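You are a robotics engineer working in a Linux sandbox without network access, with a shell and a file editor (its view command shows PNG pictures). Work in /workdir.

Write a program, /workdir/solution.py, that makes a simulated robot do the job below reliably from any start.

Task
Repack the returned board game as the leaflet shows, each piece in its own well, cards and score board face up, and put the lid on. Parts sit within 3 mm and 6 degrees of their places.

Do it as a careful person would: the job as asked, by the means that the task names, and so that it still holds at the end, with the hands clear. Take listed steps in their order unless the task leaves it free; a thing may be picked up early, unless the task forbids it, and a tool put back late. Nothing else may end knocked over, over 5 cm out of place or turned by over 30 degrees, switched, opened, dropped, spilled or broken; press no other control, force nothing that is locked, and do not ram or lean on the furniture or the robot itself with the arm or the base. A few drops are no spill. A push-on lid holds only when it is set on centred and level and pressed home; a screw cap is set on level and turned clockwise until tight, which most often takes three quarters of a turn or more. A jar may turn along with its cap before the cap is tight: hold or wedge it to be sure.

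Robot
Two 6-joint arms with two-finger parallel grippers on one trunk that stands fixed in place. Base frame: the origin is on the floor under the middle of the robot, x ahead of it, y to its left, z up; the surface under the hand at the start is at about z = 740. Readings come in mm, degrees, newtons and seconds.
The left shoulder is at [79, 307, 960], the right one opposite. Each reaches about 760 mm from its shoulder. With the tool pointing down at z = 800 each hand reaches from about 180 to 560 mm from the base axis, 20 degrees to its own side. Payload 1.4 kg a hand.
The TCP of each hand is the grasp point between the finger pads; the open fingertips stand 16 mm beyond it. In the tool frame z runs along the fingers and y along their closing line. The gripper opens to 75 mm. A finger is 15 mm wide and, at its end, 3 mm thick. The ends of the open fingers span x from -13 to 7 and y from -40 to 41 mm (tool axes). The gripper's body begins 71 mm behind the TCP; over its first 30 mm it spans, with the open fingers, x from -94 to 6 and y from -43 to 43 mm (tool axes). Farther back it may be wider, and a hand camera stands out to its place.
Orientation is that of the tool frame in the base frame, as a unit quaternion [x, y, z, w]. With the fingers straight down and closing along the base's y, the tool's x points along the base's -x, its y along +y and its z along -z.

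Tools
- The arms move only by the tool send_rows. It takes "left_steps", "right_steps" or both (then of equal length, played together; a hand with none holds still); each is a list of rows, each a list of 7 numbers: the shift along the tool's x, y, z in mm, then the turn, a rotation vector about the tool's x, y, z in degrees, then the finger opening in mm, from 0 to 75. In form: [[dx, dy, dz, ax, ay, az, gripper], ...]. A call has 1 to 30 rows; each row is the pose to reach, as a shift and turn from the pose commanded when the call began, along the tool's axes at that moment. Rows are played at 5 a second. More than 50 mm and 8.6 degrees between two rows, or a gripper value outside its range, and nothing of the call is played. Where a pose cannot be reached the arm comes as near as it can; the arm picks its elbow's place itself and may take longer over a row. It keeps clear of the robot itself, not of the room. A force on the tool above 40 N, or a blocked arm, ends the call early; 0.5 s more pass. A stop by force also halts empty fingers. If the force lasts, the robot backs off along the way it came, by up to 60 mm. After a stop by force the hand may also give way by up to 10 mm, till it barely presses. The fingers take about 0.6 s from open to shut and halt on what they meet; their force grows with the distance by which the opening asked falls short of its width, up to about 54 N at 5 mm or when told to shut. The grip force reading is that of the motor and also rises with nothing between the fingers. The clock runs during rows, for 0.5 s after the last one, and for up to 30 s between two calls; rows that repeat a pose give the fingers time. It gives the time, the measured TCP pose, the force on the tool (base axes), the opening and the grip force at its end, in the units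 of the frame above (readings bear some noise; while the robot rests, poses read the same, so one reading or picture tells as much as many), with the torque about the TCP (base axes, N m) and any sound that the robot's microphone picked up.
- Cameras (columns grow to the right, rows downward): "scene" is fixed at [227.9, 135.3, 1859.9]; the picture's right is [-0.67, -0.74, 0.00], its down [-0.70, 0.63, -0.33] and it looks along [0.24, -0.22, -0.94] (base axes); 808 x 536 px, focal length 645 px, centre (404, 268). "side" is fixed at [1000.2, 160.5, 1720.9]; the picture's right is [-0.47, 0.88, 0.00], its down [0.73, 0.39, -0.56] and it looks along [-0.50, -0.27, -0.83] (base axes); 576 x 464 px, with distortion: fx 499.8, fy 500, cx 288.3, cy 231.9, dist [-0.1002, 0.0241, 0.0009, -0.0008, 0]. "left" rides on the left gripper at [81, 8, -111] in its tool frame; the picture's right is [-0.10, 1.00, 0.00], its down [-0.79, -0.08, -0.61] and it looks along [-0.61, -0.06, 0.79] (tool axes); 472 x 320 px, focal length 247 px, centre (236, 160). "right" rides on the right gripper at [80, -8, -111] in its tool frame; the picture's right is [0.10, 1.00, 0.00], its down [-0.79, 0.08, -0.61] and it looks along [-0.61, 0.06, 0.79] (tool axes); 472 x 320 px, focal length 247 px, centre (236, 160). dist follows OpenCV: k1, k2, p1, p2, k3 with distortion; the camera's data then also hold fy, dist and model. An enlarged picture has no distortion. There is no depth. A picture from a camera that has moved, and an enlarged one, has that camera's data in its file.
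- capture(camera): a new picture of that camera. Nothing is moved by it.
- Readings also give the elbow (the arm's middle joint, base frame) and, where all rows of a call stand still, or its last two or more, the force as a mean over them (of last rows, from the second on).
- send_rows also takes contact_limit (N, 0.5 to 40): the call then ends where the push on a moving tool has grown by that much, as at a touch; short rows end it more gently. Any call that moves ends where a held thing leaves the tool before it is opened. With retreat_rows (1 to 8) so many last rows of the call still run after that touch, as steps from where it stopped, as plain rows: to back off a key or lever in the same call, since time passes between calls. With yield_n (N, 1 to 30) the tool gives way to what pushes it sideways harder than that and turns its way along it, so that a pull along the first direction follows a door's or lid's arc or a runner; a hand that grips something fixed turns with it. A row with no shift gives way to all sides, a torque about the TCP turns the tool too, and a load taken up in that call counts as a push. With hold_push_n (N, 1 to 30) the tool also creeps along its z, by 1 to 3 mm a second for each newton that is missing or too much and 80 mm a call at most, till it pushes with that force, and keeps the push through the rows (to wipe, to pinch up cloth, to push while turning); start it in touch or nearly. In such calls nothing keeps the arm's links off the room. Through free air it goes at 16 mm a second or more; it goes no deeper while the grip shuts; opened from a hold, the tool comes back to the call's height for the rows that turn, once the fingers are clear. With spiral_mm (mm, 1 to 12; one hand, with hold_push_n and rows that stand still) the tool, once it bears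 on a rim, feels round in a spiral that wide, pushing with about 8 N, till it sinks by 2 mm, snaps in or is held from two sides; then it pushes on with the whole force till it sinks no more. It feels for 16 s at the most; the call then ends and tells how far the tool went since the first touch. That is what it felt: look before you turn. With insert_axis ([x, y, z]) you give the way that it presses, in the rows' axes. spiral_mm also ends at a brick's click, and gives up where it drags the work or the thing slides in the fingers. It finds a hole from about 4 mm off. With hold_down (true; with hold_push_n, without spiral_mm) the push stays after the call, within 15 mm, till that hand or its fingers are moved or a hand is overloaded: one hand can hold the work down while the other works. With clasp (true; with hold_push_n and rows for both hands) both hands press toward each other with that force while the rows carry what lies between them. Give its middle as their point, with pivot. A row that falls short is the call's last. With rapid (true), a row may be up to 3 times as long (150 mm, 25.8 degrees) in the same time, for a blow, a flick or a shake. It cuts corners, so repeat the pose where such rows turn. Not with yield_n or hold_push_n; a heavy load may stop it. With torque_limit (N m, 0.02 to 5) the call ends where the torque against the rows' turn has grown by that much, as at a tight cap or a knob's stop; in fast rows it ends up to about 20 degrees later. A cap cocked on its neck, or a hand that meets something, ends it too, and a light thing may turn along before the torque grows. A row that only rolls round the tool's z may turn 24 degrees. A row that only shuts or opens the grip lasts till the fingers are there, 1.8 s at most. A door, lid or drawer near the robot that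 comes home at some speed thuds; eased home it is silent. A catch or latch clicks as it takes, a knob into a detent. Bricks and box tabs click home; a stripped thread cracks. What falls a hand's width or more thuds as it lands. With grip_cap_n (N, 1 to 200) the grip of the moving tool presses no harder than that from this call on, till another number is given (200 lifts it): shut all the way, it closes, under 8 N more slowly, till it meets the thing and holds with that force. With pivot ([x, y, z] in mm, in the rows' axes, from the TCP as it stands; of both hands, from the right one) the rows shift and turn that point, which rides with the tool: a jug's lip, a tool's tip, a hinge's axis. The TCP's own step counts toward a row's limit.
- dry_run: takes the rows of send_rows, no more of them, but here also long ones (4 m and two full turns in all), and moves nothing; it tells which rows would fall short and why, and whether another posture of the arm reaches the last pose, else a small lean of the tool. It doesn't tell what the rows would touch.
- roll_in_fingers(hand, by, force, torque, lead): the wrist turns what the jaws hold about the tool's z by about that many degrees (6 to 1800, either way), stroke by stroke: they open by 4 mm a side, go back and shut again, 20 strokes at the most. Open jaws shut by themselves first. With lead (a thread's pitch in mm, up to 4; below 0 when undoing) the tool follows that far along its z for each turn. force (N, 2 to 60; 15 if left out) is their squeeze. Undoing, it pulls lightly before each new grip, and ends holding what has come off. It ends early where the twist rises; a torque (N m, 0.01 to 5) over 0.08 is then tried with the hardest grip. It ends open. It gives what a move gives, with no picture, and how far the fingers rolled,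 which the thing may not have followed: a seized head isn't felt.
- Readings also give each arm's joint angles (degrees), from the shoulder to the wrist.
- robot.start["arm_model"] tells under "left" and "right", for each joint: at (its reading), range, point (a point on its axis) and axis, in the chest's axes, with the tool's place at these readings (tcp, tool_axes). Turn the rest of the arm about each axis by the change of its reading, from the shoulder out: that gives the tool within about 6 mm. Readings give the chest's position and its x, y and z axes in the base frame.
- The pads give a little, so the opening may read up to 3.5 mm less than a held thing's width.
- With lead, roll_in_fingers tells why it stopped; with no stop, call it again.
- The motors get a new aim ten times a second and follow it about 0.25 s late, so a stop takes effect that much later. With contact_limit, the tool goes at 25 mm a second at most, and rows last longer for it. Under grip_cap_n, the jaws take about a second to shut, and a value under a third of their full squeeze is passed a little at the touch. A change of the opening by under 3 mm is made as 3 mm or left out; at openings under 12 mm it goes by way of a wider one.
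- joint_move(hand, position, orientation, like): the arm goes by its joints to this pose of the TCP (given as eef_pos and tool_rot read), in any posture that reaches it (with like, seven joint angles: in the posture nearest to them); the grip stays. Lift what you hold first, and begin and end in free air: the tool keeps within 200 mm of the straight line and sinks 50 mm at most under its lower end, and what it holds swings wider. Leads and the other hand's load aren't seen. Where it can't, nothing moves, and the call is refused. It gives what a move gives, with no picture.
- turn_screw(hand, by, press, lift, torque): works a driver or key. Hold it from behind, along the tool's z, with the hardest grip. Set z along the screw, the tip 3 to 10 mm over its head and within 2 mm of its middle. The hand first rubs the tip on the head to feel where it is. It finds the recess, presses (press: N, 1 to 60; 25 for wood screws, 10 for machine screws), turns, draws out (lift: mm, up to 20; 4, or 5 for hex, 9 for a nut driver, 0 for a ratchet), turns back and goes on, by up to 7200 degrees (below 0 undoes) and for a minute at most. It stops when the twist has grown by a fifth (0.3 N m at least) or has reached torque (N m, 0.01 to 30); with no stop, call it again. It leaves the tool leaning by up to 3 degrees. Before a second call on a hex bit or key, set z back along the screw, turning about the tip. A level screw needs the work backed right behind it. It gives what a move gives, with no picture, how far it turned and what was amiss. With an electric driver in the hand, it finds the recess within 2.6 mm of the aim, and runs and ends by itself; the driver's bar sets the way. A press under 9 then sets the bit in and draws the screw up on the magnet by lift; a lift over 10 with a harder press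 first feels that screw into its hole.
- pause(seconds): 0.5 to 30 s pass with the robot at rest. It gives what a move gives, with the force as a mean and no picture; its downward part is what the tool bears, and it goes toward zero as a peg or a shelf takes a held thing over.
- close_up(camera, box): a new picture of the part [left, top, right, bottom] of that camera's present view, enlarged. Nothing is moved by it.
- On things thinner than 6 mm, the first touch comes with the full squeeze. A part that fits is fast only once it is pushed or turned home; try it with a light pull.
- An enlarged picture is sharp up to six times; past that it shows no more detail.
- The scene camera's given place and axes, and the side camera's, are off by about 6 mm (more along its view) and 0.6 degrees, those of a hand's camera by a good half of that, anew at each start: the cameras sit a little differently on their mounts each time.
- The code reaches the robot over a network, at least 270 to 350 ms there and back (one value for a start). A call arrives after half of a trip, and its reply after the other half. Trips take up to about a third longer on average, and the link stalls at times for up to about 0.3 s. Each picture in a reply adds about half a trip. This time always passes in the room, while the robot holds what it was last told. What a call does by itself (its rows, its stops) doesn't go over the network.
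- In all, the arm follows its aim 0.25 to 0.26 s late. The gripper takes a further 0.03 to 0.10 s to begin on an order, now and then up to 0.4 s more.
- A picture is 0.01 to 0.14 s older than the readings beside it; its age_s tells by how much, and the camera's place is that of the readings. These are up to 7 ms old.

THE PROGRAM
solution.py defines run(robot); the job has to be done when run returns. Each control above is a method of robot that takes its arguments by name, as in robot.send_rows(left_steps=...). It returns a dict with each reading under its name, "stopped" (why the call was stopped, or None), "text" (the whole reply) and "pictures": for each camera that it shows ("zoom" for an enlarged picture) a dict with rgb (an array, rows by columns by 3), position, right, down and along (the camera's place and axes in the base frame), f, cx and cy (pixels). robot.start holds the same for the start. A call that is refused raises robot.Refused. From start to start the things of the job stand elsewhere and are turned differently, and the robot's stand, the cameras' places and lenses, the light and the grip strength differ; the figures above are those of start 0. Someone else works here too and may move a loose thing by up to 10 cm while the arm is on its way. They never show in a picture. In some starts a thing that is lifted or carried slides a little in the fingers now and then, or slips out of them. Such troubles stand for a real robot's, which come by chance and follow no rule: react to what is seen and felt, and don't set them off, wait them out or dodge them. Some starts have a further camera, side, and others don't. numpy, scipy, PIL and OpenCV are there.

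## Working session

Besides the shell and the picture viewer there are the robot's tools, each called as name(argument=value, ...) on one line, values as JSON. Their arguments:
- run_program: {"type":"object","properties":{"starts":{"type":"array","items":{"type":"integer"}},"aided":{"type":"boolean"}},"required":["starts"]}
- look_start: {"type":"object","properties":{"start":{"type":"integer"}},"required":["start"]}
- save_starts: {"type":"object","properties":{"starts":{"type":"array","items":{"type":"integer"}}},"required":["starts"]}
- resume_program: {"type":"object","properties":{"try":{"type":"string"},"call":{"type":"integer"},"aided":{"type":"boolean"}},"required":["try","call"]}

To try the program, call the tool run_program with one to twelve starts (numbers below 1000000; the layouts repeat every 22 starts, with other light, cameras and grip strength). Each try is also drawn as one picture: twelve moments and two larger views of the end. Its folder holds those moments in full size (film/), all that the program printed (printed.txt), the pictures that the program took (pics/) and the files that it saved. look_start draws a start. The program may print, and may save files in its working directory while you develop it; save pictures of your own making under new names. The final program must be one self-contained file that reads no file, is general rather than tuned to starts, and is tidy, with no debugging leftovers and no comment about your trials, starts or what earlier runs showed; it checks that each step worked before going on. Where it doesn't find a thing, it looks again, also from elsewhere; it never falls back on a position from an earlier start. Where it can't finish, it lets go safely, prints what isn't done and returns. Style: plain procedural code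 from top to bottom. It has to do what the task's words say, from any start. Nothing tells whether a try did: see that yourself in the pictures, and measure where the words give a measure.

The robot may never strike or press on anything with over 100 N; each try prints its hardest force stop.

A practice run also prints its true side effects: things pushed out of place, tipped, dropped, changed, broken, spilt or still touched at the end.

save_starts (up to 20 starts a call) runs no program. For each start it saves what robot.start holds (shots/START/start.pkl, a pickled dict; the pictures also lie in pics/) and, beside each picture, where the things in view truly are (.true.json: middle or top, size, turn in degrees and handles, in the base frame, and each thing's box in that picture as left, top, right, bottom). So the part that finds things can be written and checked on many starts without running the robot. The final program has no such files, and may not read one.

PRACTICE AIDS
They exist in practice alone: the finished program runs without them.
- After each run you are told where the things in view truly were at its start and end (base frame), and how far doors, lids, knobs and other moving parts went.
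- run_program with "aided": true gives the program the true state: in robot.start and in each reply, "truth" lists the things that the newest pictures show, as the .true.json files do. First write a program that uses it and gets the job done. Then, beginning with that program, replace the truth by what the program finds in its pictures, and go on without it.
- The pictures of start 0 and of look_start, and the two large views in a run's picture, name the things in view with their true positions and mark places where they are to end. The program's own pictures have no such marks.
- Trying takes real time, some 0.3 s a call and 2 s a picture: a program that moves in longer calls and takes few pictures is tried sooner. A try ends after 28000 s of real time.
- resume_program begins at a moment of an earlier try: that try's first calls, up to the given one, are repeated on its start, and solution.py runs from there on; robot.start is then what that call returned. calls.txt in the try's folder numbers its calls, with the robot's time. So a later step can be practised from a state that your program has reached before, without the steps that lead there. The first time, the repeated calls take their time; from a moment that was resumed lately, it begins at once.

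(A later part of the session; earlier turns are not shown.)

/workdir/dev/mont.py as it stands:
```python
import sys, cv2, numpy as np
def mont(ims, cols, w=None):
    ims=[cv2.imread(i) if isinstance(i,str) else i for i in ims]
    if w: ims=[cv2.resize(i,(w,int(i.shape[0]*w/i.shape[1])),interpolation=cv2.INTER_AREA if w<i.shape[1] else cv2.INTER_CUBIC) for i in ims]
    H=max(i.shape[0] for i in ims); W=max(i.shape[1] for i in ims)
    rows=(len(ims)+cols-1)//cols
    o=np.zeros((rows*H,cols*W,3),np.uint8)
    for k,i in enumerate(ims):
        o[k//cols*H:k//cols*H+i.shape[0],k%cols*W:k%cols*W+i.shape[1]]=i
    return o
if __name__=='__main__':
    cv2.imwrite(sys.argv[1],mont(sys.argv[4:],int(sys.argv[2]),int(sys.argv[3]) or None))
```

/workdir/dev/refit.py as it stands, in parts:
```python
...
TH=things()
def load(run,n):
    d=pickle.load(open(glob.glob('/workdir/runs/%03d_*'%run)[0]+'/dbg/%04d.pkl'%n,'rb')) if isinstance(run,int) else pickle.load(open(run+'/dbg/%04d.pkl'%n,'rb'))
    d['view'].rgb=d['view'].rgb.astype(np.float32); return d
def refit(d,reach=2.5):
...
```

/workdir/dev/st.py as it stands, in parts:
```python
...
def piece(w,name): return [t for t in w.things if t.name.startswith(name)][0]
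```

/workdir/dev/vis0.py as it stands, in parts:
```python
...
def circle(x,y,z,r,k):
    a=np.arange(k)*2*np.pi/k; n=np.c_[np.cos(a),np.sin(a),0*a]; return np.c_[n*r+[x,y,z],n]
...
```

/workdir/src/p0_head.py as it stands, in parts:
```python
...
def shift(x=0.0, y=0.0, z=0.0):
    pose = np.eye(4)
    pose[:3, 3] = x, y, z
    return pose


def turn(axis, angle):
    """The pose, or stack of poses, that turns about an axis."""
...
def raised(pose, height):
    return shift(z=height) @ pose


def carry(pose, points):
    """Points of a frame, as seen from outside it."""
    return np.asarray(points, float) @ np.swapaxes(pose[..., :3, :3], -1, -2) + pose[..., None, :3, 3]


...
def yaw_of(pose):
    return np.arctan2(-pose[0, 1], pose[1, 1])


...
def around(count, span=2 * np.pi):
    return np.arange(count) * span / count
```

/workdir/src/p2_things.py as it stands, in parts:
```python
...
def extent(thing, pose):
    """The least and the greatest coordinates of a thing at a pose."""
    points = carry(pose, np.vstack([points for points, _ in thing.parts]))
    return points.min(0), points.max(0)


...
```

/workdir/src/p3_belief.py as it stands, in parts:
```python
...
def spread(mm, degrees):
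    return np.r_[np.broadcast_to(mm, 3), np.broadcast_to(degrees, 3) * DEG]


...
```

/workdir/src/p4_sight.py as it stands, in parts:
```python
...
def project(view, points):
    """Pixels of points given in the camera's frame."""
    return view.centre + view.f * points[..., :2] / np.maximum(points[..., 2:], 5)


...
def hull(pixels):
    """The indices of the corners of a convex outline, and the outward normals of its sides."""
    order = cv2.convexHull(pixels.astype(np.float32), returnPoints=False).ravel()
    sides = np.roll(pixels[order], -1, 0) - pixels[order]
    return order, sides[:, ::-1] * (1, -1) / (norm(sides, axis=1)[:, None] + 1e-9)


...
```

```bash
cd /workdir && d=runs/044_start32; sed -n '100,140p' $d/log.txt | grep -v "^    \|off\|leaflet" | cut -c1-170; sed -n '524,534p' $d/log.txt | cut -c1-170; python dev/mont.py v/a.png 2 600 $d/dbg/0367.jpg $d/dbg/0368.jpg
```

```text
  fit 49 right orange cards f894 n98 share 0.85 step [-0.    0.26 -0.12] [-0.02  0.05 -0.  ] chi 0.6 
  grip error [-0.05 -0.02  0.93  0.35 -0.89  0.33]
  width 44.6 45
  play right t=193 err [-1.54 -1.93 -6.47] F [12.0, 5.7, -4.6] 
  fit 50 right orange cards f750 n83 share 0.81 step [ 0.08 -0.03  1.89] [-0.24  0.92 -0.08] chi 0.7 
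  slide? 0.79 0.81 65 67 [-1.52 -0.03 -1.15  0.16  0.93 -0.07] 1.9
  fit 51 right orange cards f750 n82 share 0.79 step [ 0.11 -0.17  1.77] [-0.36  1.14 -0.37] chi 1.9 
  play right t=198 err [ 0. -0.  0.] F [0.8, 1.0, 0.3] stopped in row 11 (right hand): the held thing left the tool; the commanded pose is now the measured one
TROUBLE a move ended early: stopped in row 11 (right hand): the held thing left the tool; the commanded pose is now the measured one t=198/108
search scene orange cards [ 409. -180.  749.] -> orange cards [('orange cards', [0.89])]
  fit 52 scene orange cards f3913 n261 share 0.90 step [ 0.07 -0.81 -0.46] [-0.01  0.11  1.58] chi 0.9 
== state 112
PACK orange cards 0.0 right 0.0 t=207/113
  again orange cards [0.86, 0.85] [0.99, 0.99, 0.99]
  fit 53 right orange cards f557 n271 share 0.99 step [ 0.45 -0.66  0.03] [0.   0.2  0.05] chi 0.9 
  fit 54 right orange cards f606 n257 share 0.00 step [-0. -0. -0.] [-0.  0. -0.] chi 0.0 REJECT
  fit 55 right orange cards f606 n255 share 0.00 step [0.02 1.05 0.  ] [ 0. -0.  0.] chi 0.3 REJECT
  again orange cards [0.19, 0.2] [0.02, 0.0]
  fit 56 right orange cards f606 n137 share 0.02 step [-25.99  34.64  -0.06] [-0.    0.01 15.88] chi 1.5 REJECT
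TROUBLE the orange cards is not where it was t=218/118
search scene orange cards [457. -96. 749.] -> orange cards [('orange cards', [0.82])]
  fit 57 scene orange cards f3911 n257 share 0.88 step [-0.28  1.31 -0.46] [ 0.02  0.13 -0.02] chi 1.0 
  again score board [0.77, 0.81] [1.0, 1.0, 1.0]
  fit 286 right score board f334 n372 share 1.00 step [ 2.99 -4.11  1.42] [-0.1  -0.27 -0.04] chi 1.6 
  fit 287 right score board f313 n343 share 1.00 step [0.25 0.11 1.23] [-0.01 -0.29  0.04] chi 1.7 
  fit 288 right score board f294 n311 share 1.00 step [ 0.22 -0.06  0.6 ] [ 0.07 -0.17  0.03] chi 1.1 
  grip error [ 0.24 -0.19 -0.17 -0.41 -0.93  0.4 ]
  width 49.5 50
  play right t=846 err [0. 0. 0.] F [0.8, -0.1, -0.4] stopped in row 4 (right hand): the held thing left the tool; the commanded pose is now the measured one
TROUBLE a move ended early: stopped in row 4 (right hand): the held thing left the tool; the commanded pose is now the measured one t=846/459
search scene score board [ 439. -402.  746.] -> score board [('score board', [0.79])]
  fit 289 scene score board f3434 n446 share 0.99 step [0.49 0.13 0.73] [-0.07 -0.07 -0.05] chi 1.0 
left off [-0.01  0.44  0.38  0.59 -1.85  0.39] base [ 7.06  3.94 -0.1   0.19 -1.16 -0.  ] mount [  80.51    8.12 -109.39] given [  81.33    8.14 -111.15]
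```

View /workdir/v/a.png

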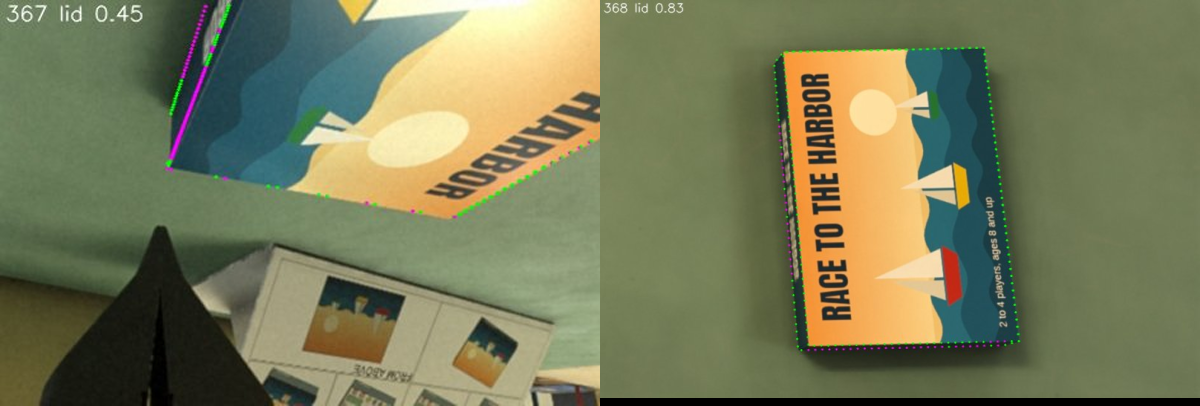

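```bash
cd /workdir && d=runs/044_start39; grep -n "TROUBLE\|DRAG\|CLASP\|SLID\|sound\|NEAR\|SEAT\|PACK\|BOARD\|HOME" $d/log.txt | cut -c1-150 | sed -n '12,70p'
```

```text
230:PACK timer 0.0 right 0.0 t=448/228
254:SEAT timer True 0.98 [-0.3  -1.06 -1.11] t=504/258
256:PACK first die 0.2 left 10.0 t=504/258
279:SEAT first die True 0.97 [-0.21  0.15 -0.01] t=552/283
281:PACK second die 2.6 left 20.0 t=552/283
305:SEAT second die True 0.63 [1.09 0.17 0.5 ] t=596/309
307:PACK green pawn 0.8 left 10.0 t=596/309
331:SEAT green pawn True 0.84 [-0.21 -0.4  -0.16] t=641/332
333:PACK red pawn 0.0 left 0.0 t=641/332
357:SEAT red pawn True 0.87 [ 0.12 -0.45 -0.01] t=683/356
359:PACK blue pawn 0.0 left 0.0 t=683/356
386:SEAT blue pawn True 0.93 [1.34 1.42 0.29] t=731/382
388:PACK yellow pawn inf None None t=731/382
405:PACK yellow pawn 0.0 left 0.0 t=766/397
429:SEAT yellow pawn True 0.85 [ 0.31 -0.04  0.01] t=806/421
434:SEAT orange cards True 0.87 [-0.98  0.22  0.55] t=813/425
437:SEAT purple cards True 0.99 [-0.82 -0.14 -0.13] t=813/425
440:SEAT tub True 0.96 [-0.09  0.87 -0.07] t=813/426
443:SEAT timer True 0.97 [ 1.57 -0.92 -0.56] t=813/427
446:SEAT first die True 0.99 [ 0.24 -0.3   0.17] t=813/427
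449:SEAT second die False 0.39 [0. 0. 0.] t=813/428
452:SEAT green pawn True 0.86 [-1.72 -0.83  0.35] t=813/429
455:SEAT red pawn True 0.98 [-1.36 -0.61  0.17] t=813/429
458:SEAT blue pawn True 0.94 [0.19 0.73 0.09] t=813/430
460:SEAT yellow pawn False 0.0 [-0.  0.  0.] t=813/430
464:SEAT second die False 0.11 [ 0. -0.  0.] t=824/433
467:SEAT yellow pawn True 0.91 [-1.32  0.78  0.52] t=824/433
471:SEAT second die False 0.16 [0. 0. 0.] t=834/437
472:TROUBLE the second die is no longer in its well t=834/437
476:SEAT second die True 0.61 [-1.24 -0.07  0.45] t=854/444
497:SEAT orange cards True 0.83 [-0.65 -0.36  0.6 ] t=858/446
500:SEAT purple cards True 0.99 [-0.77 -0.16 -0.24] t=858/447
503:SEAT tub True 0.94 [ 0.04  0.92 -0.02] t=858/447
506:SEAT timer True 0.92 [ 1.75 -0.88 -1.01] t=858/448
509:SEAT first die True 1.0 [ 0.18 -0.29  0.17] t=858/449
512:SEAT second die True 0.56 [-0.16  0.31  0.1 ] t=858/449
515:SEAT green pawn True 0.82 [-1.68 -0.9   0.33] t=858/450
518:SEAT red pawn True 0.96 [-1.34 -0.65  0.17] t=858/450
521:SEAT blue pawn True 0.94 [0.2  0.67 0.08] t=858/451
523:SEAT yellow pawn False 0.0 [-0.  0.  0.] t=858/451
527:SEAT yellow pawn True 0.99 [0.37 0.68 0.12] t=870/454
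528:PACK score board inf None None t=870/454
530:DRAG score board right 50 [ 609.2  -207.88] [ 520.44 -222.77] -17 [-4.22 -3.2  13.48] 37 32.0 t=870/465
536:DRAGGED False [ 520.44 -222.77] -17 t=919/485
543:SEAT orange cards True 0.78 [-1.34  0.1   0.34] t=928/490
546:SEAT purple cards True 0.96 [-0.85 -0.22 -0.26] t=928/491
549:SEAT tub True 0.94 [0.16 0.26 0.07] t=928/491
552:SEAT timer True 0.95 [ 1.63 -1.08  0.27] t=928/492
555:SEAT first die True 0.99 [ 0.15 -0.31  0.12] t=928/492
558:SEAT second die True 0.56 [-0.27  0.32  0.05] t=928/493
561:SEAT green pawn True 0.85 [-1.79 -0.82  0.41] t=928/494
564:SEAT red pawn True 0.95 [-1.43 -0.65  0.2 ] t=928/494
567:SEAT blue pawn True 0.98 [-0.02  0.95 -0.15] t=928/495
569:SEAT yellow pawn False 0.0 [ 0. -0. -0.] t=928/495
573:SEAT yellow pawn True 0.97 [-0.03  0.86  0.12] t=938/497
574:PACK score board inf None None t=938/498
589:TROUBLE a move ended early: stopped in row 5 (right hand): the held thing left the tool; the commanded pose is now the measured one t=972/515
612:SEAT orange cards True 0.78 [-1.3   0.05  0.44] t=988/522
615:SEAT purple cards True 0.96 [-0.58 -0.1   0.17] t=988/523
```

```bash
cd /workdir && d=runs/044_start39; sed -n '281,305p' $d/log.txt | cut -c1-150; f() { sed -n "$1p" $d/log.txt | awk '{printf "'$d'/dbg/%04d.jpg ", $2}'; }; python dev/mont.py v/a.png 4 400 $(f 296) $(f 301) $(f 304) $(f 448) $(f 463) $(f 470) $(f 475) $(f 511)
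```

```text
PACK second die 2.6 left 20.0 t=552/283
  again second die [0.8, 0.82] [0.83, 0.82, 0.31]
  fit 160 left second die f868 n163 share 0.83 step [ 0.26 -5.25 -0.69] [ 0.01  0.04 -0.31] chi 2.0 
  fit 161 left second die f1232 n231 share 0.97 step [ 0.1   0.6  -0.53] [-0.1  -0.07  0.08] chi 1.0 
  fit 162 left second die f1154 n227 share 0.96 step [ 0.41 -0.32 -0.27] [-0.04 -0.05 -0.04] chi 0.7 
  grip error [-0.78 -0.9  -0.35  0.21 -0.57  0.79]
  width 17.3 18
  fit 163 left second die f892 n105 share 0.73 step [ 0.35 -0.1   1.92] [ -2.29 -12.29  -0.01] chi 1.4 
  slide? 0.61 0.73 66 77 [-0.06 -0.02 -1.96  0.06 -0.5  -0.06] 1.5
  fit 164 left second die f892 n109 share 0.61 step [ 0.44 -0.18  1.24] [-0.3  -1.23 -0.  ] chi 1.4 
  fit 165 left second die f890 n104 share 0.66 step [ 0.01  0.59 -2.05] [-10.46   0.81   0.59] chi 1.9 
  slide? 0.68 0.66 71 69 [ 1.81  0.06 -2.31  0.71  1.54 -0.71] 2.0
  fit 166 left second die f890 n105 share 0.68 step [-0.17  0.15 -0.01] [0.82 0.74 0.14] chi 1.4 
  fit 167 left box f247 n169 share 0.98 step [0.84 0.41 0.19] [ 0.03 -0.11  0.11] chi 1.0 
  fit 168 left box f247 n159 share 0.97 step [ 0.22  0.96 -0.27] [0.11 0.04 0.16] chi 1.4 
  fit 169 left second die f682 n105 share 0.75 step [0.02 0.15 0.1 ] [ 0.1  -0.09 -0.04] chi 0.3 
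  fit 170 left box f682 n69 share 0.90 step [-0.37  0.23  0.5 ] [ 0.09 -0.09  0.04] chi 1.8 
  look [1.06 1.   0.25] [-0.67 -0.12  2.73] [-4.7  8.1  1.1]
  fit 171 left second die f682 n105 share 0.75 step [0.01 0.15 0.11] [ 0.04  0.01 -0.02] chi 0.2 
  fit 172 left box f682 n68 share 0.93 step [-0.03  0.09 -0.21] [ 0.05 -0.09 -0.02] chi 1.1 
  look [1.3  1.15 0.26] [-0.56  0.15 -1.59] [-4.   8.   4.3]
  fit 173 left box f247 n200 share 0.99 step [ 0.23 -0.57  0.28] [-0.12 -0.    0.03] chi 0.8 
  fit 174 left box f1016 n73 share 0.97 step [0.01 0.05 0.43] [-0.04 -0.02 -0.  ] chi 1.5 
  fit 175 left second die f1016 n188 share 0.63 step [ 0.17 -1.1   0.52] [ 0.08  0.39 -1.74] chi 1.6 
SEAT second die True 0.63 [1.09 0.17 0.5 ] t=596/309[ WARN:0@0.013] global loadsave.cpp:275 findDecoder imread_('runs/044_start39/dbg/0000.jpg'): can't open/read file: check file path/integrity
Traceback (most recent call last):
  File "/workdir/dev/mont.py", line 12, in <module>
    cv2.imwrite(sys.argv[1],mont(sys.argv[4:],int(sys.argv[2]),int(sys.argv[3]) or None))
                            ~~~~^^^^^^^^^^^^^^^^^^^^^^^^^^^^^^^^^^^^^^^^^^^^^^^^^^^^^^^^
  File "/workdir/dev/mont.py", line 4, in mont
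    if w: ims=[cv2.resize(i,(w,int(i.shape[0]*w/i.shape[1])),interpolation=cv2.INTER_AREA if w<i.shape[1] else cv2.INTER_CUBIC) for i in ims]
                                   ^^^^^^^
AttributeError: 'NoneType' object has no attribute 'shape'
```

View /workdir/v/a.png

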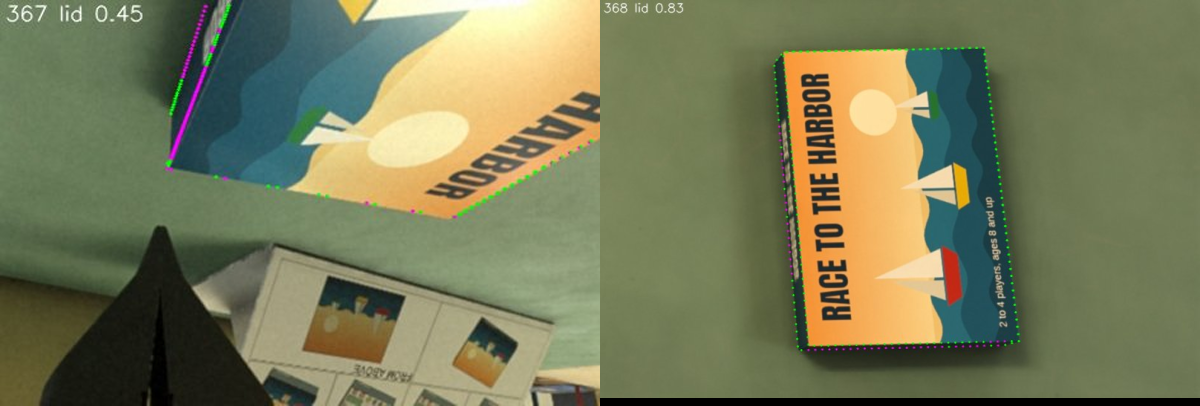

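```bash
cd /workdir && d=runs/044_start39; grep "fit.*second die" $d/log.txt | awk '$2>175{printf "%s:%s ",$2,$9}'; cat > dev/m.sh <<'E'
# usage: m.sh run_start cols width n n n
r=${1%%_*}; s=${1#*_}; d=$(ls -d /workdir/runs/$(printf %03d $r)_start$s); c=$2; t=$3; shift 3
python /workdir/dev/mont.py /workdir/v/a.png $c $t $(for n in "$@"; do printf "$d/dbg/%04d.jpg " $n; done)
E
sh dev/m.sh 44_39 4 400 162 163 166 169 171 175 $(grep "fit.*second die" $d/log.txt | awk '$2>175{print $2}' | head -6)
```

```text
262:0.39 272:0.11 277:0.16 280:0.61 293:0.56 320:0.56 350:0.60 380:0.59 
```

View /workdir/v/a.png

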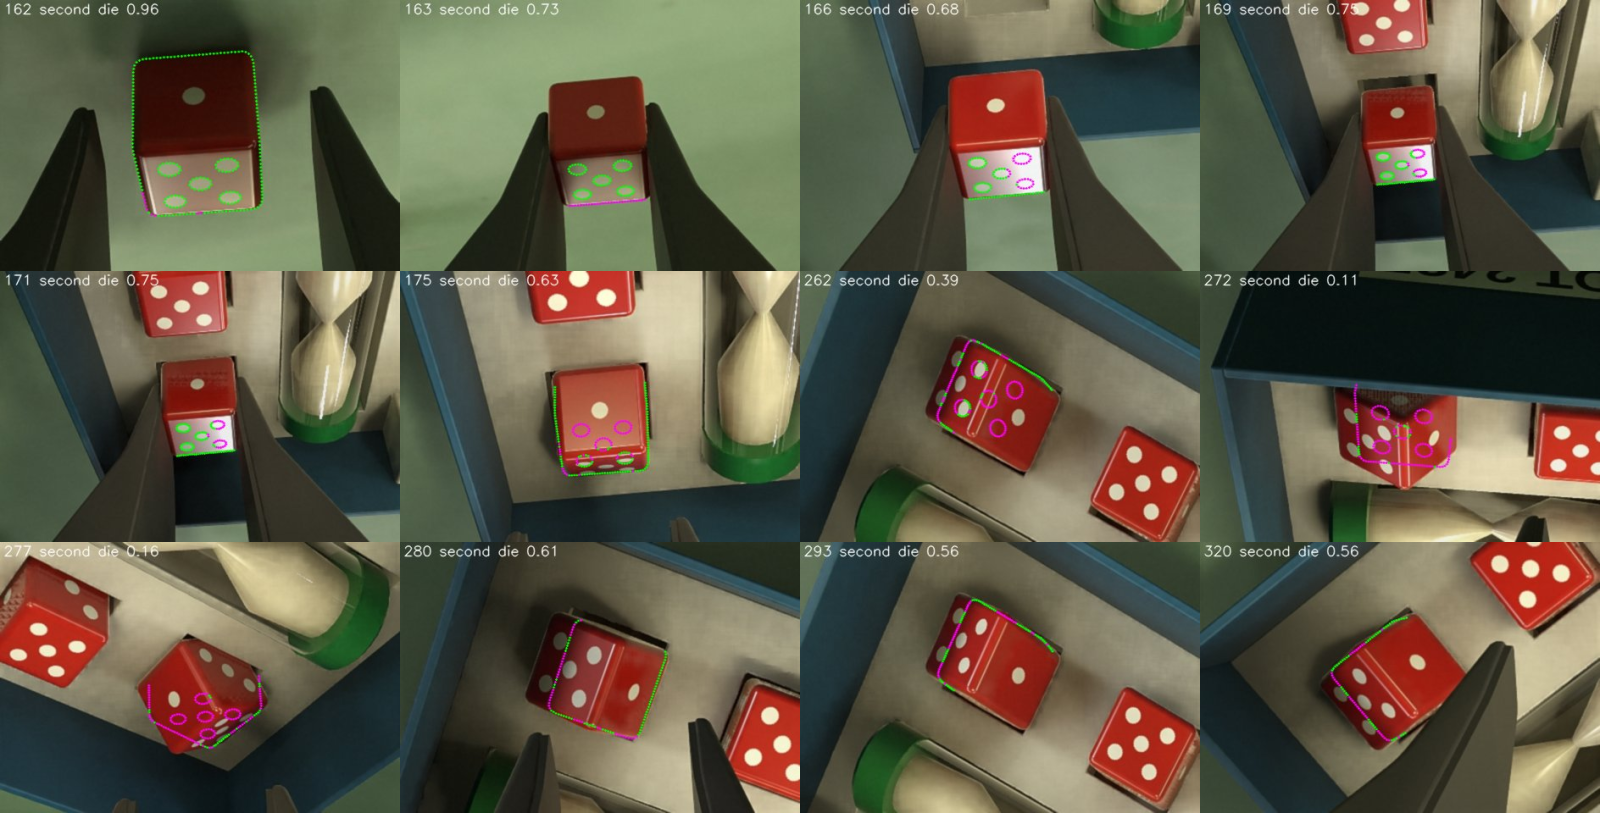

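```bash
cd /workdir && cat src/p4_sight.py; cat dev/refit.py
```

```text
# ---------------------------------------------------------------- pictures

# Hue and its tolerance in degrees, and the saturations between which a colour comes to count.
COLOURS = {"red": (-10, 22, 0.2, 0.4), "orange": (-58, 16, 0.15, 0.35), "yellow": (-85, 13, 0.3, 0.55),
           "tan": (-68, 24, 0.1, 0.22), "green": (-147, 22, 0.4, 0.56), "teal": (160, 26, 0.15, 0.3),
           "blue": (136, 24, 0.2, 0.4), "purple": (61, 32, 0.07, 0.2)}
MAT_TINT, MAT_FROM_WHITE = np.array([-0.15, -0.29]), np.array([-0.21, -0.16])
# How red, green and blue change outwards across each kind of edge of the box.
BOX_CUES = np.array([[0.5, 0.5, 0], [-0.8, 0, 0.3], [-0.8, 0, 0.3], [0.7, 0.3, -0.6], [0.7, 0.3, -0.8]])


def chroma(rgb):
    logs = np.log(rgb + 8)
    return logs[..., ::2] - logs[..., 1:2]


def likeness(view, rgb, colour):
    """How much each pixel looks like a colour, from 0 to 1."""
    from_mat = chroma(rgb) - view.tint
    tone = from_mat + MAT_FROM_WHITE
    saturation, level = norm(tone, axis=-1), rgb[..., 1] / view.level
    if colour == "mat":
        return ramp(norm(from_mat, axis=-1), 0.2, 0.11)
    if colour == "mint":
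        pale = ramp(norm(tone - 1.4 * MAT_FROM_WHITE, axis=-1), 0.26, 0.18) * ramp(level, 1.1, 1.22)
        return np.maximum(pale, likeness(view, rgb, "green"))
    if colour == "white":
        return ramp(saturation, 0.24, 0.16) * ramp(level, 1.05, 1.3)
    if colour == "grey":
        return ramp(saturation, 0.22, 0.14) * ramp(level, 0.2, 0.35)
    if colour == "dark":
        return ramp(saturation, 0.4, 0.25) * ramp(level, 0.75, 0.55) * ramp(norm(from_mat, axis=-1), 0.08, 0.16)
    hue, tolerance, faint, clear = COLOURS[colour]
    off = np.abs(wrapped(np.arctan2(tone[..., 1], tone[..., 0]) - hue * DEG)) / DEG
    return ramp(saturation, faint, clear) * ramp(off, 1.4 * tolerance, 0.8 * tolerance)


def new_view(w, camera, picture):
    rgb = cv2.GaussianBlur(np.asarray(picture["rgb"], np.float32), (0, 0), 0.7)
    view = Record(camera=camera, rgb=rgb, f=picture["f"], centre=np.array([picture["cx"], picture["cy"]]),
                  size=np.array(rgb.shape[1::-1]), joints=None)
    if camera in HANDS:
        joints = joints_for(camera, picture_pose(picture) @ inv(w.arms[camera].mount))
        view.joints = joints if np.isfinite(joints).all() else w.arms[camera].joints
        note_joints(w, camera, view.joints)
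    sample = rgb[::4, ::4]
    tones = chroma(sample)
    mat = (norm(tones - MAT_TINT, axis=-1) < 0.17) & (sample[..., 1] > 50)
    if mat.mean() > 0.15:
        w.tints[camera] = np.median(tones[mat], 0), np.median(sample[mat, 1])
    view.tint, view.level = w.tints.get(camera, (MAT_TINT, 125.0))
    return view


def take_view(w, camera):
    return new_view(w, camera, w.robot.capture(camera=camera)["pictures"][camera])


def project(view, points):
    """Pixels of points given in the camera's frame."""
    return view.centre + view.f * points[..., :2] / np.maximum(points[..., 2:], 5)


def take_close_view(w, camera, points, margin):
    """An enlarged picture of the points and a margin in mm around them."""
    first = w.robot.start["pictures"][camera]
    size = np.array(first["rgb"].shape[1::-1])
    local = carry(inv(camera_belief(w, camera)[0]), points)
    pixels = project(Record(f=first["f"], centre=np.array([first["cx"], first["cy"]])), local)
    low, high = np.clip(pixels.min(0), 0, size), np.clip(pixels.max(0), 0, size)
    share = max(1 / 6, ((high - low + 2 * margin * first["f"] / max(local[:, 2].mean(), 50)) / size).max())
    if share > 0.85:
        return take_view(w, camera)
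    corner = np.clip((low + high - share * size) / 2, 0, size * (1 - share))
    reply = w.robot.close_up(camera=camera, box=np.r_[corner, corner + share * size].tolist())
    return new_view(w, camera, reply["pictures"]["zoom"])


def view_of(w, camera, thing, margin=8.0):
    return take_close_view(w, camera, carry(pose_of(w, thing), np.vstack([p for p, _ in thing.parts])), margin)


def sample(view, pixels):
    flat = (pixels.reshape(len(pixels), -1, 2) - 0.5).astype(np.float32)
    rgb = cv2.remap(view.rgb, flat, None, cv2.INTER_LINEAR, borderMode=cv2.BORDER_REPLICATE)
    return rgb.reshape(pixels.shape[:-1] + (3,))


def hull(pixels):
    """The indices of the corners of a convex outline, and the outward normals of its sides."""
    order = cv2.convexHull(pixels.astype(np.float32), returnPoints=False).ravel()
    sides = np.roll(pixels[order], -1, 0) - pixels[order]
    return order, sides[:, ::-1] * (1, -1) / (norm(sides, axis=1)[:, None] + 1e-9)


def outside(pixels, outline):
    """How far pixels lie outside the convex outline of other pixels; below 0 inside it."""
    order, normals = hull(outline)
    return (pixels @ normals.T - (outline[order] * normals).sum(1)).max(-1)


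def hand_outlines(w, view):
    """The outlines of the hands and arms that may hide something in a picture."""
    to_camera = inv(camera_belief(w, view.camera)[0])
    outlines = []
    for hand, arm in w.arms.items():
        if hand == view.camera or not (arm.parked or view.camera in HANDS):
            pieces = hand_pieces(arm.width)
            if hand != view.camera:
                links = inv(tool_at(hand, arm.joints)) @ link_poses(hand, arm.joints)
                pieces += [block(140, 120, 220) + (-56, 0, -210), block(100, 40, 40) + (50, 0, -118),
                           carry(links[1], block(80, 100, 330) + (0, 0, 132)), carry(links[2], block(320, 80, 90) + (122, 0, 50))]
            outlines += [project(view, carry(to_camera @ tool_pose(w, hand), piece)) for piece in pieces]
    return outlines


def in_sight(view, pixels, outlines, margin):
    free = ((pixels > margin) & (pixels < view.size - margin)).all(-1)
    for outline in outlines:
        free &= outside(pixels, outline) > margin
    return free


def solids_of(w, things):
    """The blocks that make up things, as pairs of a pose and half sizes."""
    return [(pose @ shift(*middle), half) for thing in things if thing.found
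            for pose in [pose_of(w, thing)] for middle, half in thing.solids]


def blocked(points, eye, solids):
    """Which points are hidden from an eye by solids."""
    hidden = np.zeros(len(points), bool)
    for pose, half in solids:
        local = carry(inv(pose), np.vstack([points, eye]))
        ray = local[-1] - local[:-1] + 1e-9
        a, b = (0.2 - half - local[:-1]) / ray, (half - 0.2 - local[:-1]) / ray
        enter, leave = np.minimum(a, b).max(1), np.maximum(a, b).min(1)
        hidden |= (leave > np.maximum(enter, 0)) & (enter < 1)
    return hidden


# ---------------------------------------------------------------- matching coloured shapes

def match(w, view, thing, poses, reach, facing=False, from_above=False, ground="mat"):
    """Slides a thing's coloured shape over a picture, level or facing the camera, by up to reach.

    The poses share one place. Gives the best few pairs of a score from 0 to 1 and a pose.
    """
    camera = camera_belief(w, view.camera)[0]
    plane = shift(*poses[0][:3, 3])
    if facing:
        plane[:3, :3] = camera[:3, :3]
    else:
        plane[2, 3] = extent(thing, poses[0])[1][2] - thing.size.min() / 5
    eye = np.array([0, 0, 1e5]) if from_above else (inv(plane) @ camera)[:3, 3]
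    cell = np.sqrt(thing.size[:2].prod()) / (9 if from_above else 24)
    cell = min(cell, 6.0 if from_above else 2.5)
    marks = [(points, colour) for points, colour in thing.marks if np.ptp(points[:, 0]) > 3 * cell]
    # Much else is grey, so a grey part tells only against the mat, and with the coloured part beside it.
    pale = any(colour == "grey" for _, colour in thing.parts)
    colours = [colour for colour in dict.fromkeys(colour for _, colour in thing.parts + marks)
               if colour and not (pale and colour == "grey" and ground != "mat")]
    shapes = []
    for pose in poses:
        parts = sorted(thing.parts, key=lambda part: -norm(carry(pose, part[0]).mean(0) - camera[:3, 3]))
        local = [(carry(inv(plane) @ pose, points), colour) for points, colour in parts + marks]
        shapes.append([((eye + (p - eye) * eye[2] / (eye[2] - p[:, 2:]))[:, :2] / cell, colour) for p, colour in local])
    gap, ring = (1.5, 3.5) if from_above else (1, 5)
    half = int(min(max(np.abs(p).max() for shape in shapes for p, _ in shape), 120) + ring + 1)
    moves = (np.broadcast_to(reach, 2) / cell).astype(int) + 1
    grid = np.meshgrid(*[np.arange(-half - m, half + m + 1) * cell for m in moves], [0.0])
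    points = carry(inv(camera) @ plane, np.stack(grid, -1)[:, :, 0])
    pixels = project(view, points)
    seen = in_sight(view, pixels, hand_outlines(w, view), 1) & (points[..., 2] > 20)
    if from_above:
        rgb = sample(view, pixels)
        view = Record(tint=view.tint, level=cv2.medianBlur(rgb[..., 1].astype(np.uint8), 41) + 1.0)
    else:
        blur = 0.4 * cell * view.f / norm(eye)
        rgb = sample(Record(rgb=cv2.GaussianBlur(view.rgb, (0, 0), blur)), pixels)
    glare = 0.5 * likeness(view, rgb, "white")
    layers = [likeness(view, rgb, colour) for colour in colours]
    backdrop = (1 - np.max(layers, 0)) * (likeness(view, rgb, "mat") if ground == "mat" else 1)
    layers = [np.maximum(layer, glare) for layer in layers]

    def total(layer, mask):
        return cv2.matchTemplate((layer * seen).astype(np.float32), mask.astype(np.float32), cv2.TM_CCORR)

    scores = []
    for shape in shapes:
        labels = np.zeros((2 * half + 1, 2 * half + 1), np.uint8)
        for outline, colour in shape:
            corners = cv2.convexHull(np.round((outline + half) * 16).astype(np.int32))
            if colour:
                cv2.fillConvexPoly(labels, corners, 1 + colours.index(colour) if colour in colours else 255, shift=4)
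            else:
                labels[(cv2.fillConvexPoly(labels * 0, corners, 1, shift=4) > 0) & (labels == 0)] = 255
        body = (labels > 0) & (labels < 255)
        distance = cv2.distanceTransform((labels == 0).astype(np.uint8), cv2.DIST_L2, 3)
        rim = (distance > gap) & (distance <= ring)
        inner = sum(total(layer, labels == 1 + k) for k, layer in enumerate(layers))
        if pale:
            inner *= ramp((total(layers[0], labels == 1) + 2) / (total(1, labels == 1) + 2), 0, 0.4)
        scores.append(inner / np.maximum(total(1, body), 0.4 * body.sum() + 1)
                      * total(backdrop, rim) / np.maximum(total(1, rim), 0.3 * rim.sum()))
    best, which = np.max(scores, 0), np.argmax(scores, 0)
    matches = []
    for _ in range(4):
        row, column = np.unravel_index(best.argmax(), best.shape)
        move = plane[:3, :2] @ (np.array([column, row]) - moves) * cell
        matches.append((float(best[row, column]), shift(*move) @ poses[which[row, column]]))
        cv2.circle(best, (int(column), int(row)), int(thing.size[:2].min() / cell), 0, -1)
    return matches


# ---------------------------------------------------------------- fitting edges

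def shows_top(view, pose, pixels_per_mm=2):
    """Whether a picture shows the print on a thing's top clearly."""
    distance = norm(pose[:3, 3])
    return view.f > pixels_per_mm * distance and -pose[:3, 2] @ pose[:3, 3] > 0.45 * distance


def outline_points(view, thing, pose):
    """Points on a thing's outline in its own frame, their outward normals in the picture, and their parts."""
    outlines = [project(view, carry(pose, points)) for points, _ in thing.parts + thing.lines]
    sharp = shows_top(view, pose, 2 if thing.size.max() < 100 else 0.8)
    spacing = max(2.0, 0.06 * np.sqrt(thing.size[:2].prod()) * view.f / max(norm(pose[:3, 3]), 120) / 2)
    found = []
    for k, ((points, colour), outline) in enumerate(zip(thing.parts + thing.lines * int(sharp), outlines)):
        if colour is None:
            continue
        order, normals = hull(outline)
        ahead = np.roll(order, -1)
        ends = np.r_[0, np.cumsum(norm(outline[ahead] - outline[order], axis=1))]
        places = np.interp(np.linspace(0, ends[-1], int(np.clip(ends[-1] / spacing, 8, 500)), endpoint=False) + 0.5,
                           ends, np.arange(len(ends)))
        side = np.minimum(places.astype(int), len(order) - 1)
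        samples = points[order[side]] + (places - side)[:, None] * (points[ahead[side]] - points[order[side]])
        pixels, keep = project(view, carry(pose, samples)), np.ones(len(samples), bool)
        if thing.die and thing.holder and len(thing.lines) > 3 and sharp:
            keep &= samples[:, 2] > 6
        for j, (other, other_colour) in enumerate(thing.parts):
            nearer = norm(carry(pose, other).mean(0)) < norm(carry(pose, points).mean(0))
            if j != k < len(thing.parts) and (nearer or other_colour == colour):
                keep &= outside(pixels, outlines[j]) > -0.3
        found.append((samples[keep], normals[side[keep]], np.full(keep.sum(), k)))
    return [np.concatenate(column) for column in zip(*found)]


def box_points(view, box, pose):
    """The same for the edges of the box that stand out from where it is seen, with their kinds."""
    eye, points, out, kinds = inv(pose)[:3, 3], box.edges[:, :3], box.edges[:, 3:], box.kinds
    facing = ((eye - points) * out).sum(1) > 0
    keep = np.where((kinds == 1) | (kinds == 3), ~facing, facing | (kinds == 0))
    behind = points + (points - eye) * ((BOX_TOP - INSERT_TOP) / max(eye[2] - BOX_TOP, 1))
    keep &= (kinds != 2) | (np.abs(behind[:, :2]) < (BOX_X - 4, BOX_Y - 4)).all(1)
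    keep &= ~blocked(points, eye, [(shift(*middle), half) for middle, half in box.solids])
    points, out = points[keep], out[keep]
    pixels = project(view, carry(pose, points))
    along = project(view, carry(pose, points + 0.5 * np.cross((0, 0, 1), out))) - pixels
    normals = along[:, ::-1] * (1, -1) / (norm(along, axis=1)[:, None] + 1e-9)
    normals *= np.sign(((project(view, carry(pose, points + 0.5 * out)) - pixels) * normals).sum(1))[:, None]
    return points, normals, kinds[keep]


def edge_offsets(view, thing, pixels, normals, kinds, reach):
    """How far along its normal each point's edge lies, and how clear that edge is, from 0 to 1."""
    places = np.arange(-reach - 3, reach + 3.01, 0.5)
    line = pixels[:, None] + places[:, None] * normals[:, None]
    across = (normals[:, ::-1] * (1, -1))[:, None]
    profile = sum(sample(view, line + k * across) for k in (-1, 0, 1)) / 3
    inner, outer = profile[:, 4:-8] + 12, profile[:, 8:-4] + 12
    change, places = 2 * (outer - inner) / (outer + inner), places[6:-6]
    if thing.name == "box":
        strength = (change * BOX_CUES[kinds][:, None]).sum(-1)
    else:
        colours = np.array([colour for _, colour in thing.parts + thing.lines])[kinds]
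        own, printed = np.zeros(profile.shape[:2]), colours == "white"
        for colour in set(colours):
            own[colours == colour] = likeness(view, profile[colours == colour], colour)
        for colour in {colour for _, colour in thing.marks} | ({"white"} if thing.name else set()):
            own = np.maximum(own, 0.6 * likeness(view, profile, colour))
        gate = np.clip(own[:, :-12] - own[:, 12:], 0, 1)
        strength = norm(change - 0.6 * change.mean(-1, keepdims=True), axis=-1) * (0.2 + 0.8 * gate)
        within, beyond = inner.min(-1), outer.min(-1)
        strength[printed] = (2 * (within - beyond) / (within + beyond) * ramp(within / inner.max(-1), 0.35, 0.6))[printed]
    rows = np.arange(len(pixels))
    rank = np.minimum(strength, 0.3 + 0.2 * strength) * np.exp(-0.5 * (places / reach) ** 2)
    at = np.clip(rank.argmax(1), 1, len(places) - 2)
    clear = ramp(strength[rows, at], 0.04, 0.18)
    slope = ((outer - inner) * (change / (outer + inner))[rows, at][:, None]).sum(-1)
    for _ in range(4):
        at = np.clip(at - 1 + np.argmax([slope[rows, at + k] for k in (-1, 0, 1)], 0), 1, len(places) - 2)
    before, peak, after = (slope[rows, at + k] for k in (-1, 0, 1))
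    return places[at] + 0.5 * np.clip(0.5 * (before - after) / np.minimum(before - 2 * peak + after, -1e-9), -1, 1), clear


def fit(w, view, thing, start=None, reach=2.5, need=0.45, surprise=np.inf):
    """Fits a thing's edges to a picture, looking up to reach mm aside, and gives the share that fits.

    The filter learns from it if that share is as large as needed. A fit that lies more spreads from what
    was expected than the surprise allows counts as none. The thing's support is the number of points that fit.
    """
    camera, by_camera = camera_belief(w, view.camera)
    world, by_thing = belief(w, thing.name, thing.holder)
    expected = inv(camera) @ world
    slope = by_thing - adjoint(inv(expected)) @ by_camera
    prior = slope @ w.cov @ slope.T + np.diag(spread(0.08, 0.05) ** 2)
    pose = expected if start is None else inv(camera) @ start
    scale = view.f / max(norm(pose[:3, 3]), 120)
    outlines = hand_outlines(w, view) if thing.name else []
    solids = solids_of(w, [other for other in w.things if other is not thing and thing.name])
    tolerance, stride = max(1.0, 0.3 * scale), max(1.0, scale / 4)
    for pixels_aside in np.geomspace(max(reach * scale, 4), max(0.6 * scale, 2.5), 5):
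        points, normals, kinds = (box_points if thing.name == "box" else outline_points)(view, thing, pose)
        local = carry(pose, points)
        pixels = project(view, local)
        keep = in_sight(view, pixels, outlines, max(3, scale)) & (local[:, 2] > 20)
        keep &= ~blocked(carry(camera, local), camera[:3, 3], solids)
        if keep.sum() < 12:
            thing.support = 0
            return 0.0
        points, normals, pixels, kinds = points[keep], normals[keep], pixels[keep], kinds[keep]
        offsets, clear = edge_offsets(view, thing, pixels, normals * stride, kinds, pixels_aside / stride)
        targets, bias = (pixels * normals).sum(1) + offsets * stride, 0
        for _ in range(3):
            local = carry(pose, points)
            errors = targets - (project(view, local) * normals).sum(1)
            pull = np.c_[normals, -(normals * local[:, :2]).sum(1) / local[:, 2]] * view.f / local[:, 2:] @ pose[:3, :3]
            rows = np.c_[pull, np.cross(points, pull)]
            weights = clear / (1 + (4 * (errors - bias) / pixels_aside) ** 2) * min(1, 40 / len(points)) / (0.4 * tolerance) ** 2
            # Glare and blur shift all edges of one kind alike, so such a shift says little about the pose.
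            members = (kinds[:, None] == np.arange(kinds.max() + 1)) * weights[:, None]
            means = (members / (members.sum(0) + (0.4 * tolerance) ** -2)).T
            bias, telling = (means @ errors)[kinds], (rows - (means @ rows)[kinds]).T * weights
            information, away = telling @ rows, as_step(inv(expected) @ pose)
            pose = pose @ as_pose(np.linalg.solve(information + inv(prior), telling @ errors - inv(prior) @ away))
    errors -= bias
    step = as_step(inv(expected) @ pose)
    thing.support = np.sum((np.abs(errors) < tolerance) & (clear > 0.3)) * (step @ inv(prior) @ step < surprise ** 2)
    share = thing.support / len(points)
    dbg_fit(w, view, thing, locals())  #DBG
    if share >= need:
        learn(w, slope, prior, step, information)
    return share


import sys,pickle,glob; sys.path[:0]=['/workdir','/workdir/dev']
import solution as S; from solution import *
S._D.save=False
def things():
    b=new_box(); P=new_pieces(); b.edges,b.kinds=box_edges(P); return {t.name:t for t in [b,new_lid()]+P}
TH=things()
def load(run,n):
    d=pickle.load(open(glob.glob('/workdir/runs/%03d_*'%run)[0]+'/dbg/%04d.pkl'%n,'rb')) if isinstance(run,int) else pickle.load(open(run+'/dbg/%04d.pkl'%n,'rb'))
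    d['view'].rgb=d['view'].rgb.astype(np.float32); return d
def refit(d,reach=2.5):
    t=TH[d['name']]
    S.camera_belief=lambda w,c:(d['camera'],np.zeros((6,6)))
    S.belief=lambda w,n,h:(d['camera']@d['expected'],np.eye(6))
    S.hand_outlines=lambda w,v:d['outlines']; S.solids_of=lambda w,x:d['solids']
    w=Record(cov=d['prior']-np.diag(spread(.08,.05)**2),things=[],arms={},value={})
    s=S.fit(w,d['view'],t,reach=reach,need=2)
    return s,S._D.last,S._D.im
```

```bash
cd /workdir && cat > dev/tt.py <<'E'
from refit import *
import re
ims=[]
def draw(d):
    v=d['view']; t=TH[d['name']]; im=np.clip(v.rgb[...,::-1],0,255).astype(np.uint8); k=3
    im=cv2.resize(im,None,fx=k,fy=k,interpolation=cv2.INTER_CUBIC)
    o=project(v,carry(d['pose'],t.parts[0][0])); o=o[hull(o)[0]]
    for p in np.vstack([np.linspace(a,b,max(2,int(norm(a-b)/4))) for a,b in zip(o,np.roll(o,-1,0))]): cv2.circle(im,(int(p[0]*k),int(p[1]*k)),1,(0,255,0),-1)
    c=(o.mean(0)*k).astype(int); r=int(np.ptp(o,axis=0).max()*k*.75)
    im=cv2.copyMakeBorder(im,r,r,r,r,0)[c[1]:c[1]+2*r,c[0]:c[0]+2*r]
    return cv2.resize(im,(320,320),interpolation=cv2.INTER_AREA)
for r in ('044_start39','044_start43','044_start29','044_start32'):
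    L=open('/workdir/runs/%s/log.txt'%r).read().split('\n')
    ns=[int(L[i-2].split()[1]) for i,l in enumerate(L) if l.startswith('  look') and ' die ' in L[i-2]]
    first=[int(L[i-1].split()[1]) for i,l in enumerate(L) if l.startswith('  slide?') and ' die ' in L[i-1]]
    print(r,ns,first)
    for n in ([166]+ns[-2:]+ns[:2] if '39' in r else first[-1:]+ns[-2:]+ns[:2]): 
        im=draw(load('/workdir/runs/'+r,n)); cv2.putText(im,r[-2:]+' %d'%n,(4,16),0,.55,(255,255,255)); ims.append(im)
cv2.imwrite('/workdir/v/a.png',np.vstack([np.hstack(ims[k:k+5]) for k in range(0,15,5)]))
E
python dev/tt.py
```

```text
044_start39 [153, 155, 169, 171] [148, 150, 163, 165]
044_start43 [162, 164, 178] [156, 158, 172, 174]
044_start29 [173, 175, 177, 191, 193] [46, 48, 167, 169, 185, 187]
044_start32 [153, 155, 157, 159, 173, 175, 177] [147, 149, 167, 169]
```

View /workdir/v/a.png

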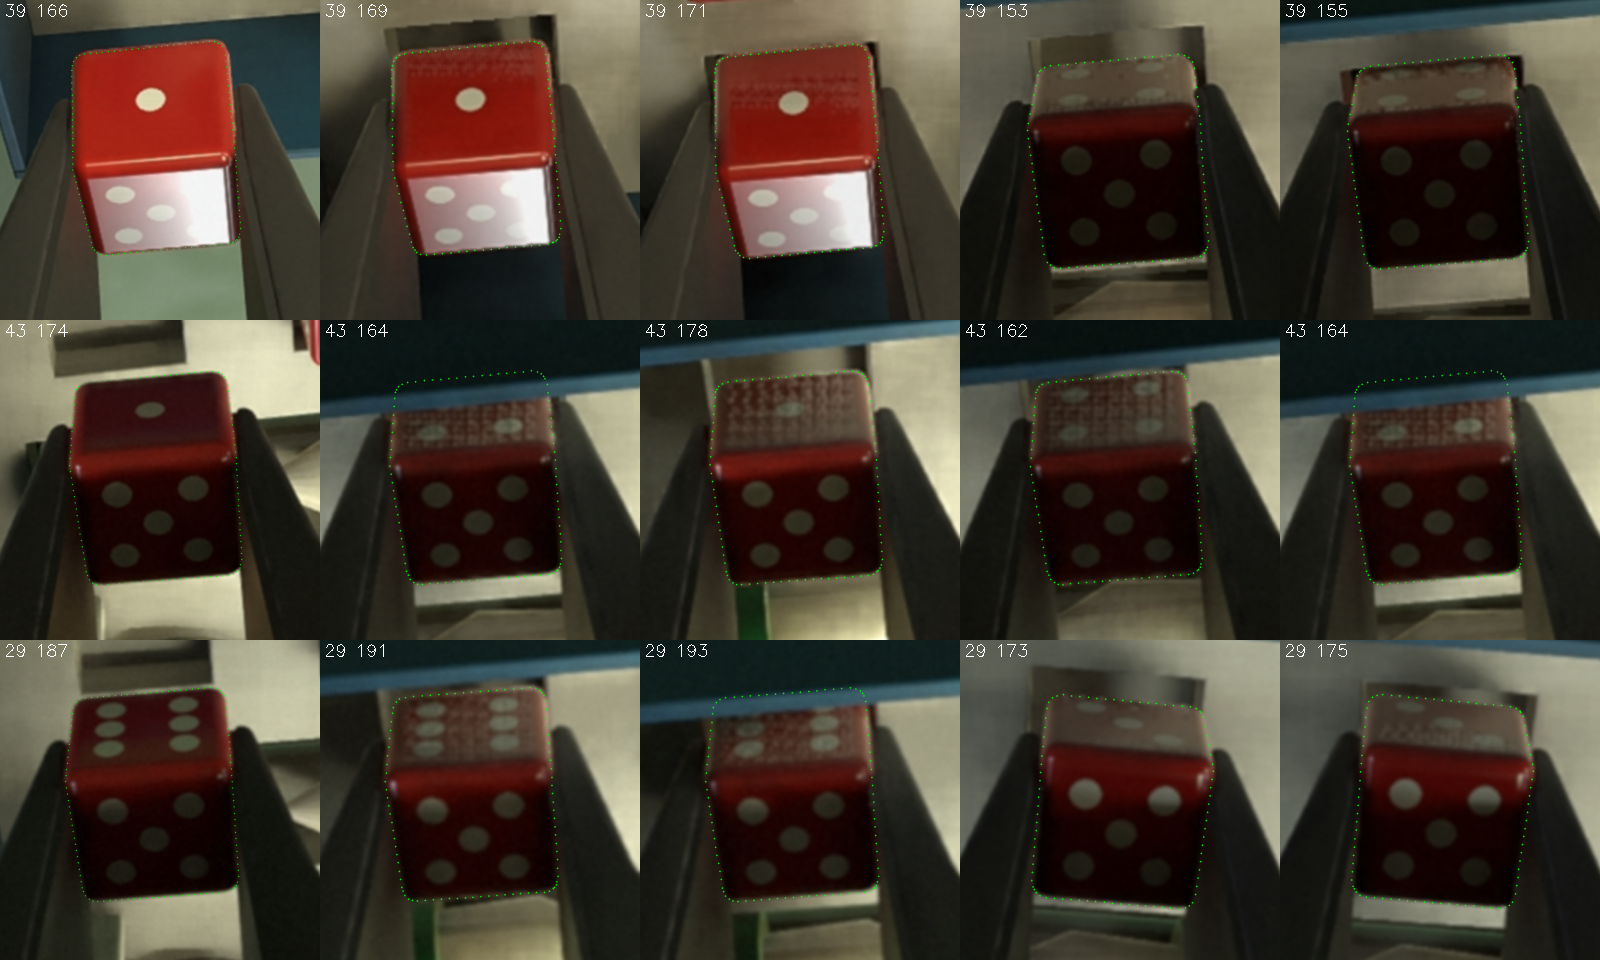

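```bash
cd /workdir && cat > dev/tt.py <<'E'
from refit import *
import re,collections
def rivals(piece,seat):
    depth=piece.rim-extent(piece,piece.seat)[0][2]
    out=[]
    low=extent(piece,seat)[0][2]
    axes=shift(*seat[:3,3])@turn(Z,yaw_of(seat@inv(piece.seat)) if not piece.round else 0)
    for way in around(8):
        width=np.ptp(extent(piece,turn(Z,-way)@inv(axes)@seat),axis=0)[0]
        for k in (1,1.8):
            P=axes@turn(Z,way)@turn(Y,k*np.arctan(depth/width))@turn(Z,-way)@inv(axes)@seat
            out.append(raised(P,low-extent(piece,P)[0][2]))
    return out
res=collections.defaultdict(list)
for r in sorted(glob.glob('/workdir/runs/04[4]_*')+glob.glob('/workdir/runs/037_*')):
    L=open(r+'/log.txt').read().split('\n')
    for i,l in enumerate(L):
        if l.startswith('SEAT') and L[i-1].startswith('  fit') and 'box' not in L[i-1]:
            n=int(L[i-1].split()[1]); d=load(r,n)
            if d['share']<0.5 or d['share']>0.88: continue
            t=TH[d['name']]; s,_,_=refit(d,3); own=t.support; seat=d['camera']@d['expected']; best=0
            for P in rivals(t,seat):
                e=dict(d); e['expected']=inv(d['camera'])@P; e['prior']=np.diag(spread(1.5,4)**2)
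                s2,_,_=refit(e,3); best=max(best,t.support*s2**.3)
            res[d['name'].split()[-1]].append((round(best/max(own*s**.3,1),2),round(d['share'],2),r[-11:].replace('start',''),n))
for k,v in res.items(): print(k,len(v),[(float(a),float(b),c,d) for a,b,c,d in sorted(v)[::-1][:9]])
E
time python dev/tt.py
```

```text
pawn 42 [(2.25, 0.63, '044_50', 359), (2.13, 0.78, '037_22', 284), (2.02, 0.68, '037_22', 282), (1.67, 0.76, '037_28', 318), (1.64, 0.79, '037_28', 244), (1.59, 0.85, '044_50', 272), (1.57, 0.84, '044_50', 381), (1.57, 0.82, '044_39', 295), (1.55, 0.81, '037_17', 277)]
timer 12 [(1.77, 0.84, '037_17', 296), (1.58, 0.67, '037_20', 269), (1.57, 0.81, '037_28', 277), (1.53, 0.86, '037_28', 309), (1.47, 0.87, '044_50', 374), (1.42, 0.86, '044_29', 270), (1.4, 0.88, '044_50', 317), (1.37, 0.76, '044_43', 261), (1.23, 0.86, '044_29', 163)]
cards 13 [(1.33, 0.77, '044_39', 371), (1.31, 0.72, '044_43', 256), (1.27, 0.83, '044_29', 264), (1.26, 0.87, '044_39', 252), (1.21, 0.75, '037_20', 263), (1.2, 0.78, '044_39', 341), (1.16, 0.88, '037_19', 253), (1.1, 0.83, '044_39', 283), (1.06, 0.86, '037_22', 94)]
tub 5 [(1.37, 0.72, '037_19', 118), (1.21, 0.83, '037_28', 134), (1.17, 0.81, '037_20', 130), (1.12, 0.86, '037_22', 127), (1.07, 0.82, '044_50', 131)]
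board 1 [(1.02, 0.86, '037_28', 344)]
die 6 [(3.28, 0.56, '044_39', 293), (3.19, 0.56, '044_39', 320), (3.04, 0.59, '044_39', 380), (3.0, 0.6, '044_39', 350), (2.27, 0.61, '044_39', 280), (2.02, 0.63, '044_39', 175)]
real	0m28.636s
user	0m28.509s
sys	0m0.190s
```

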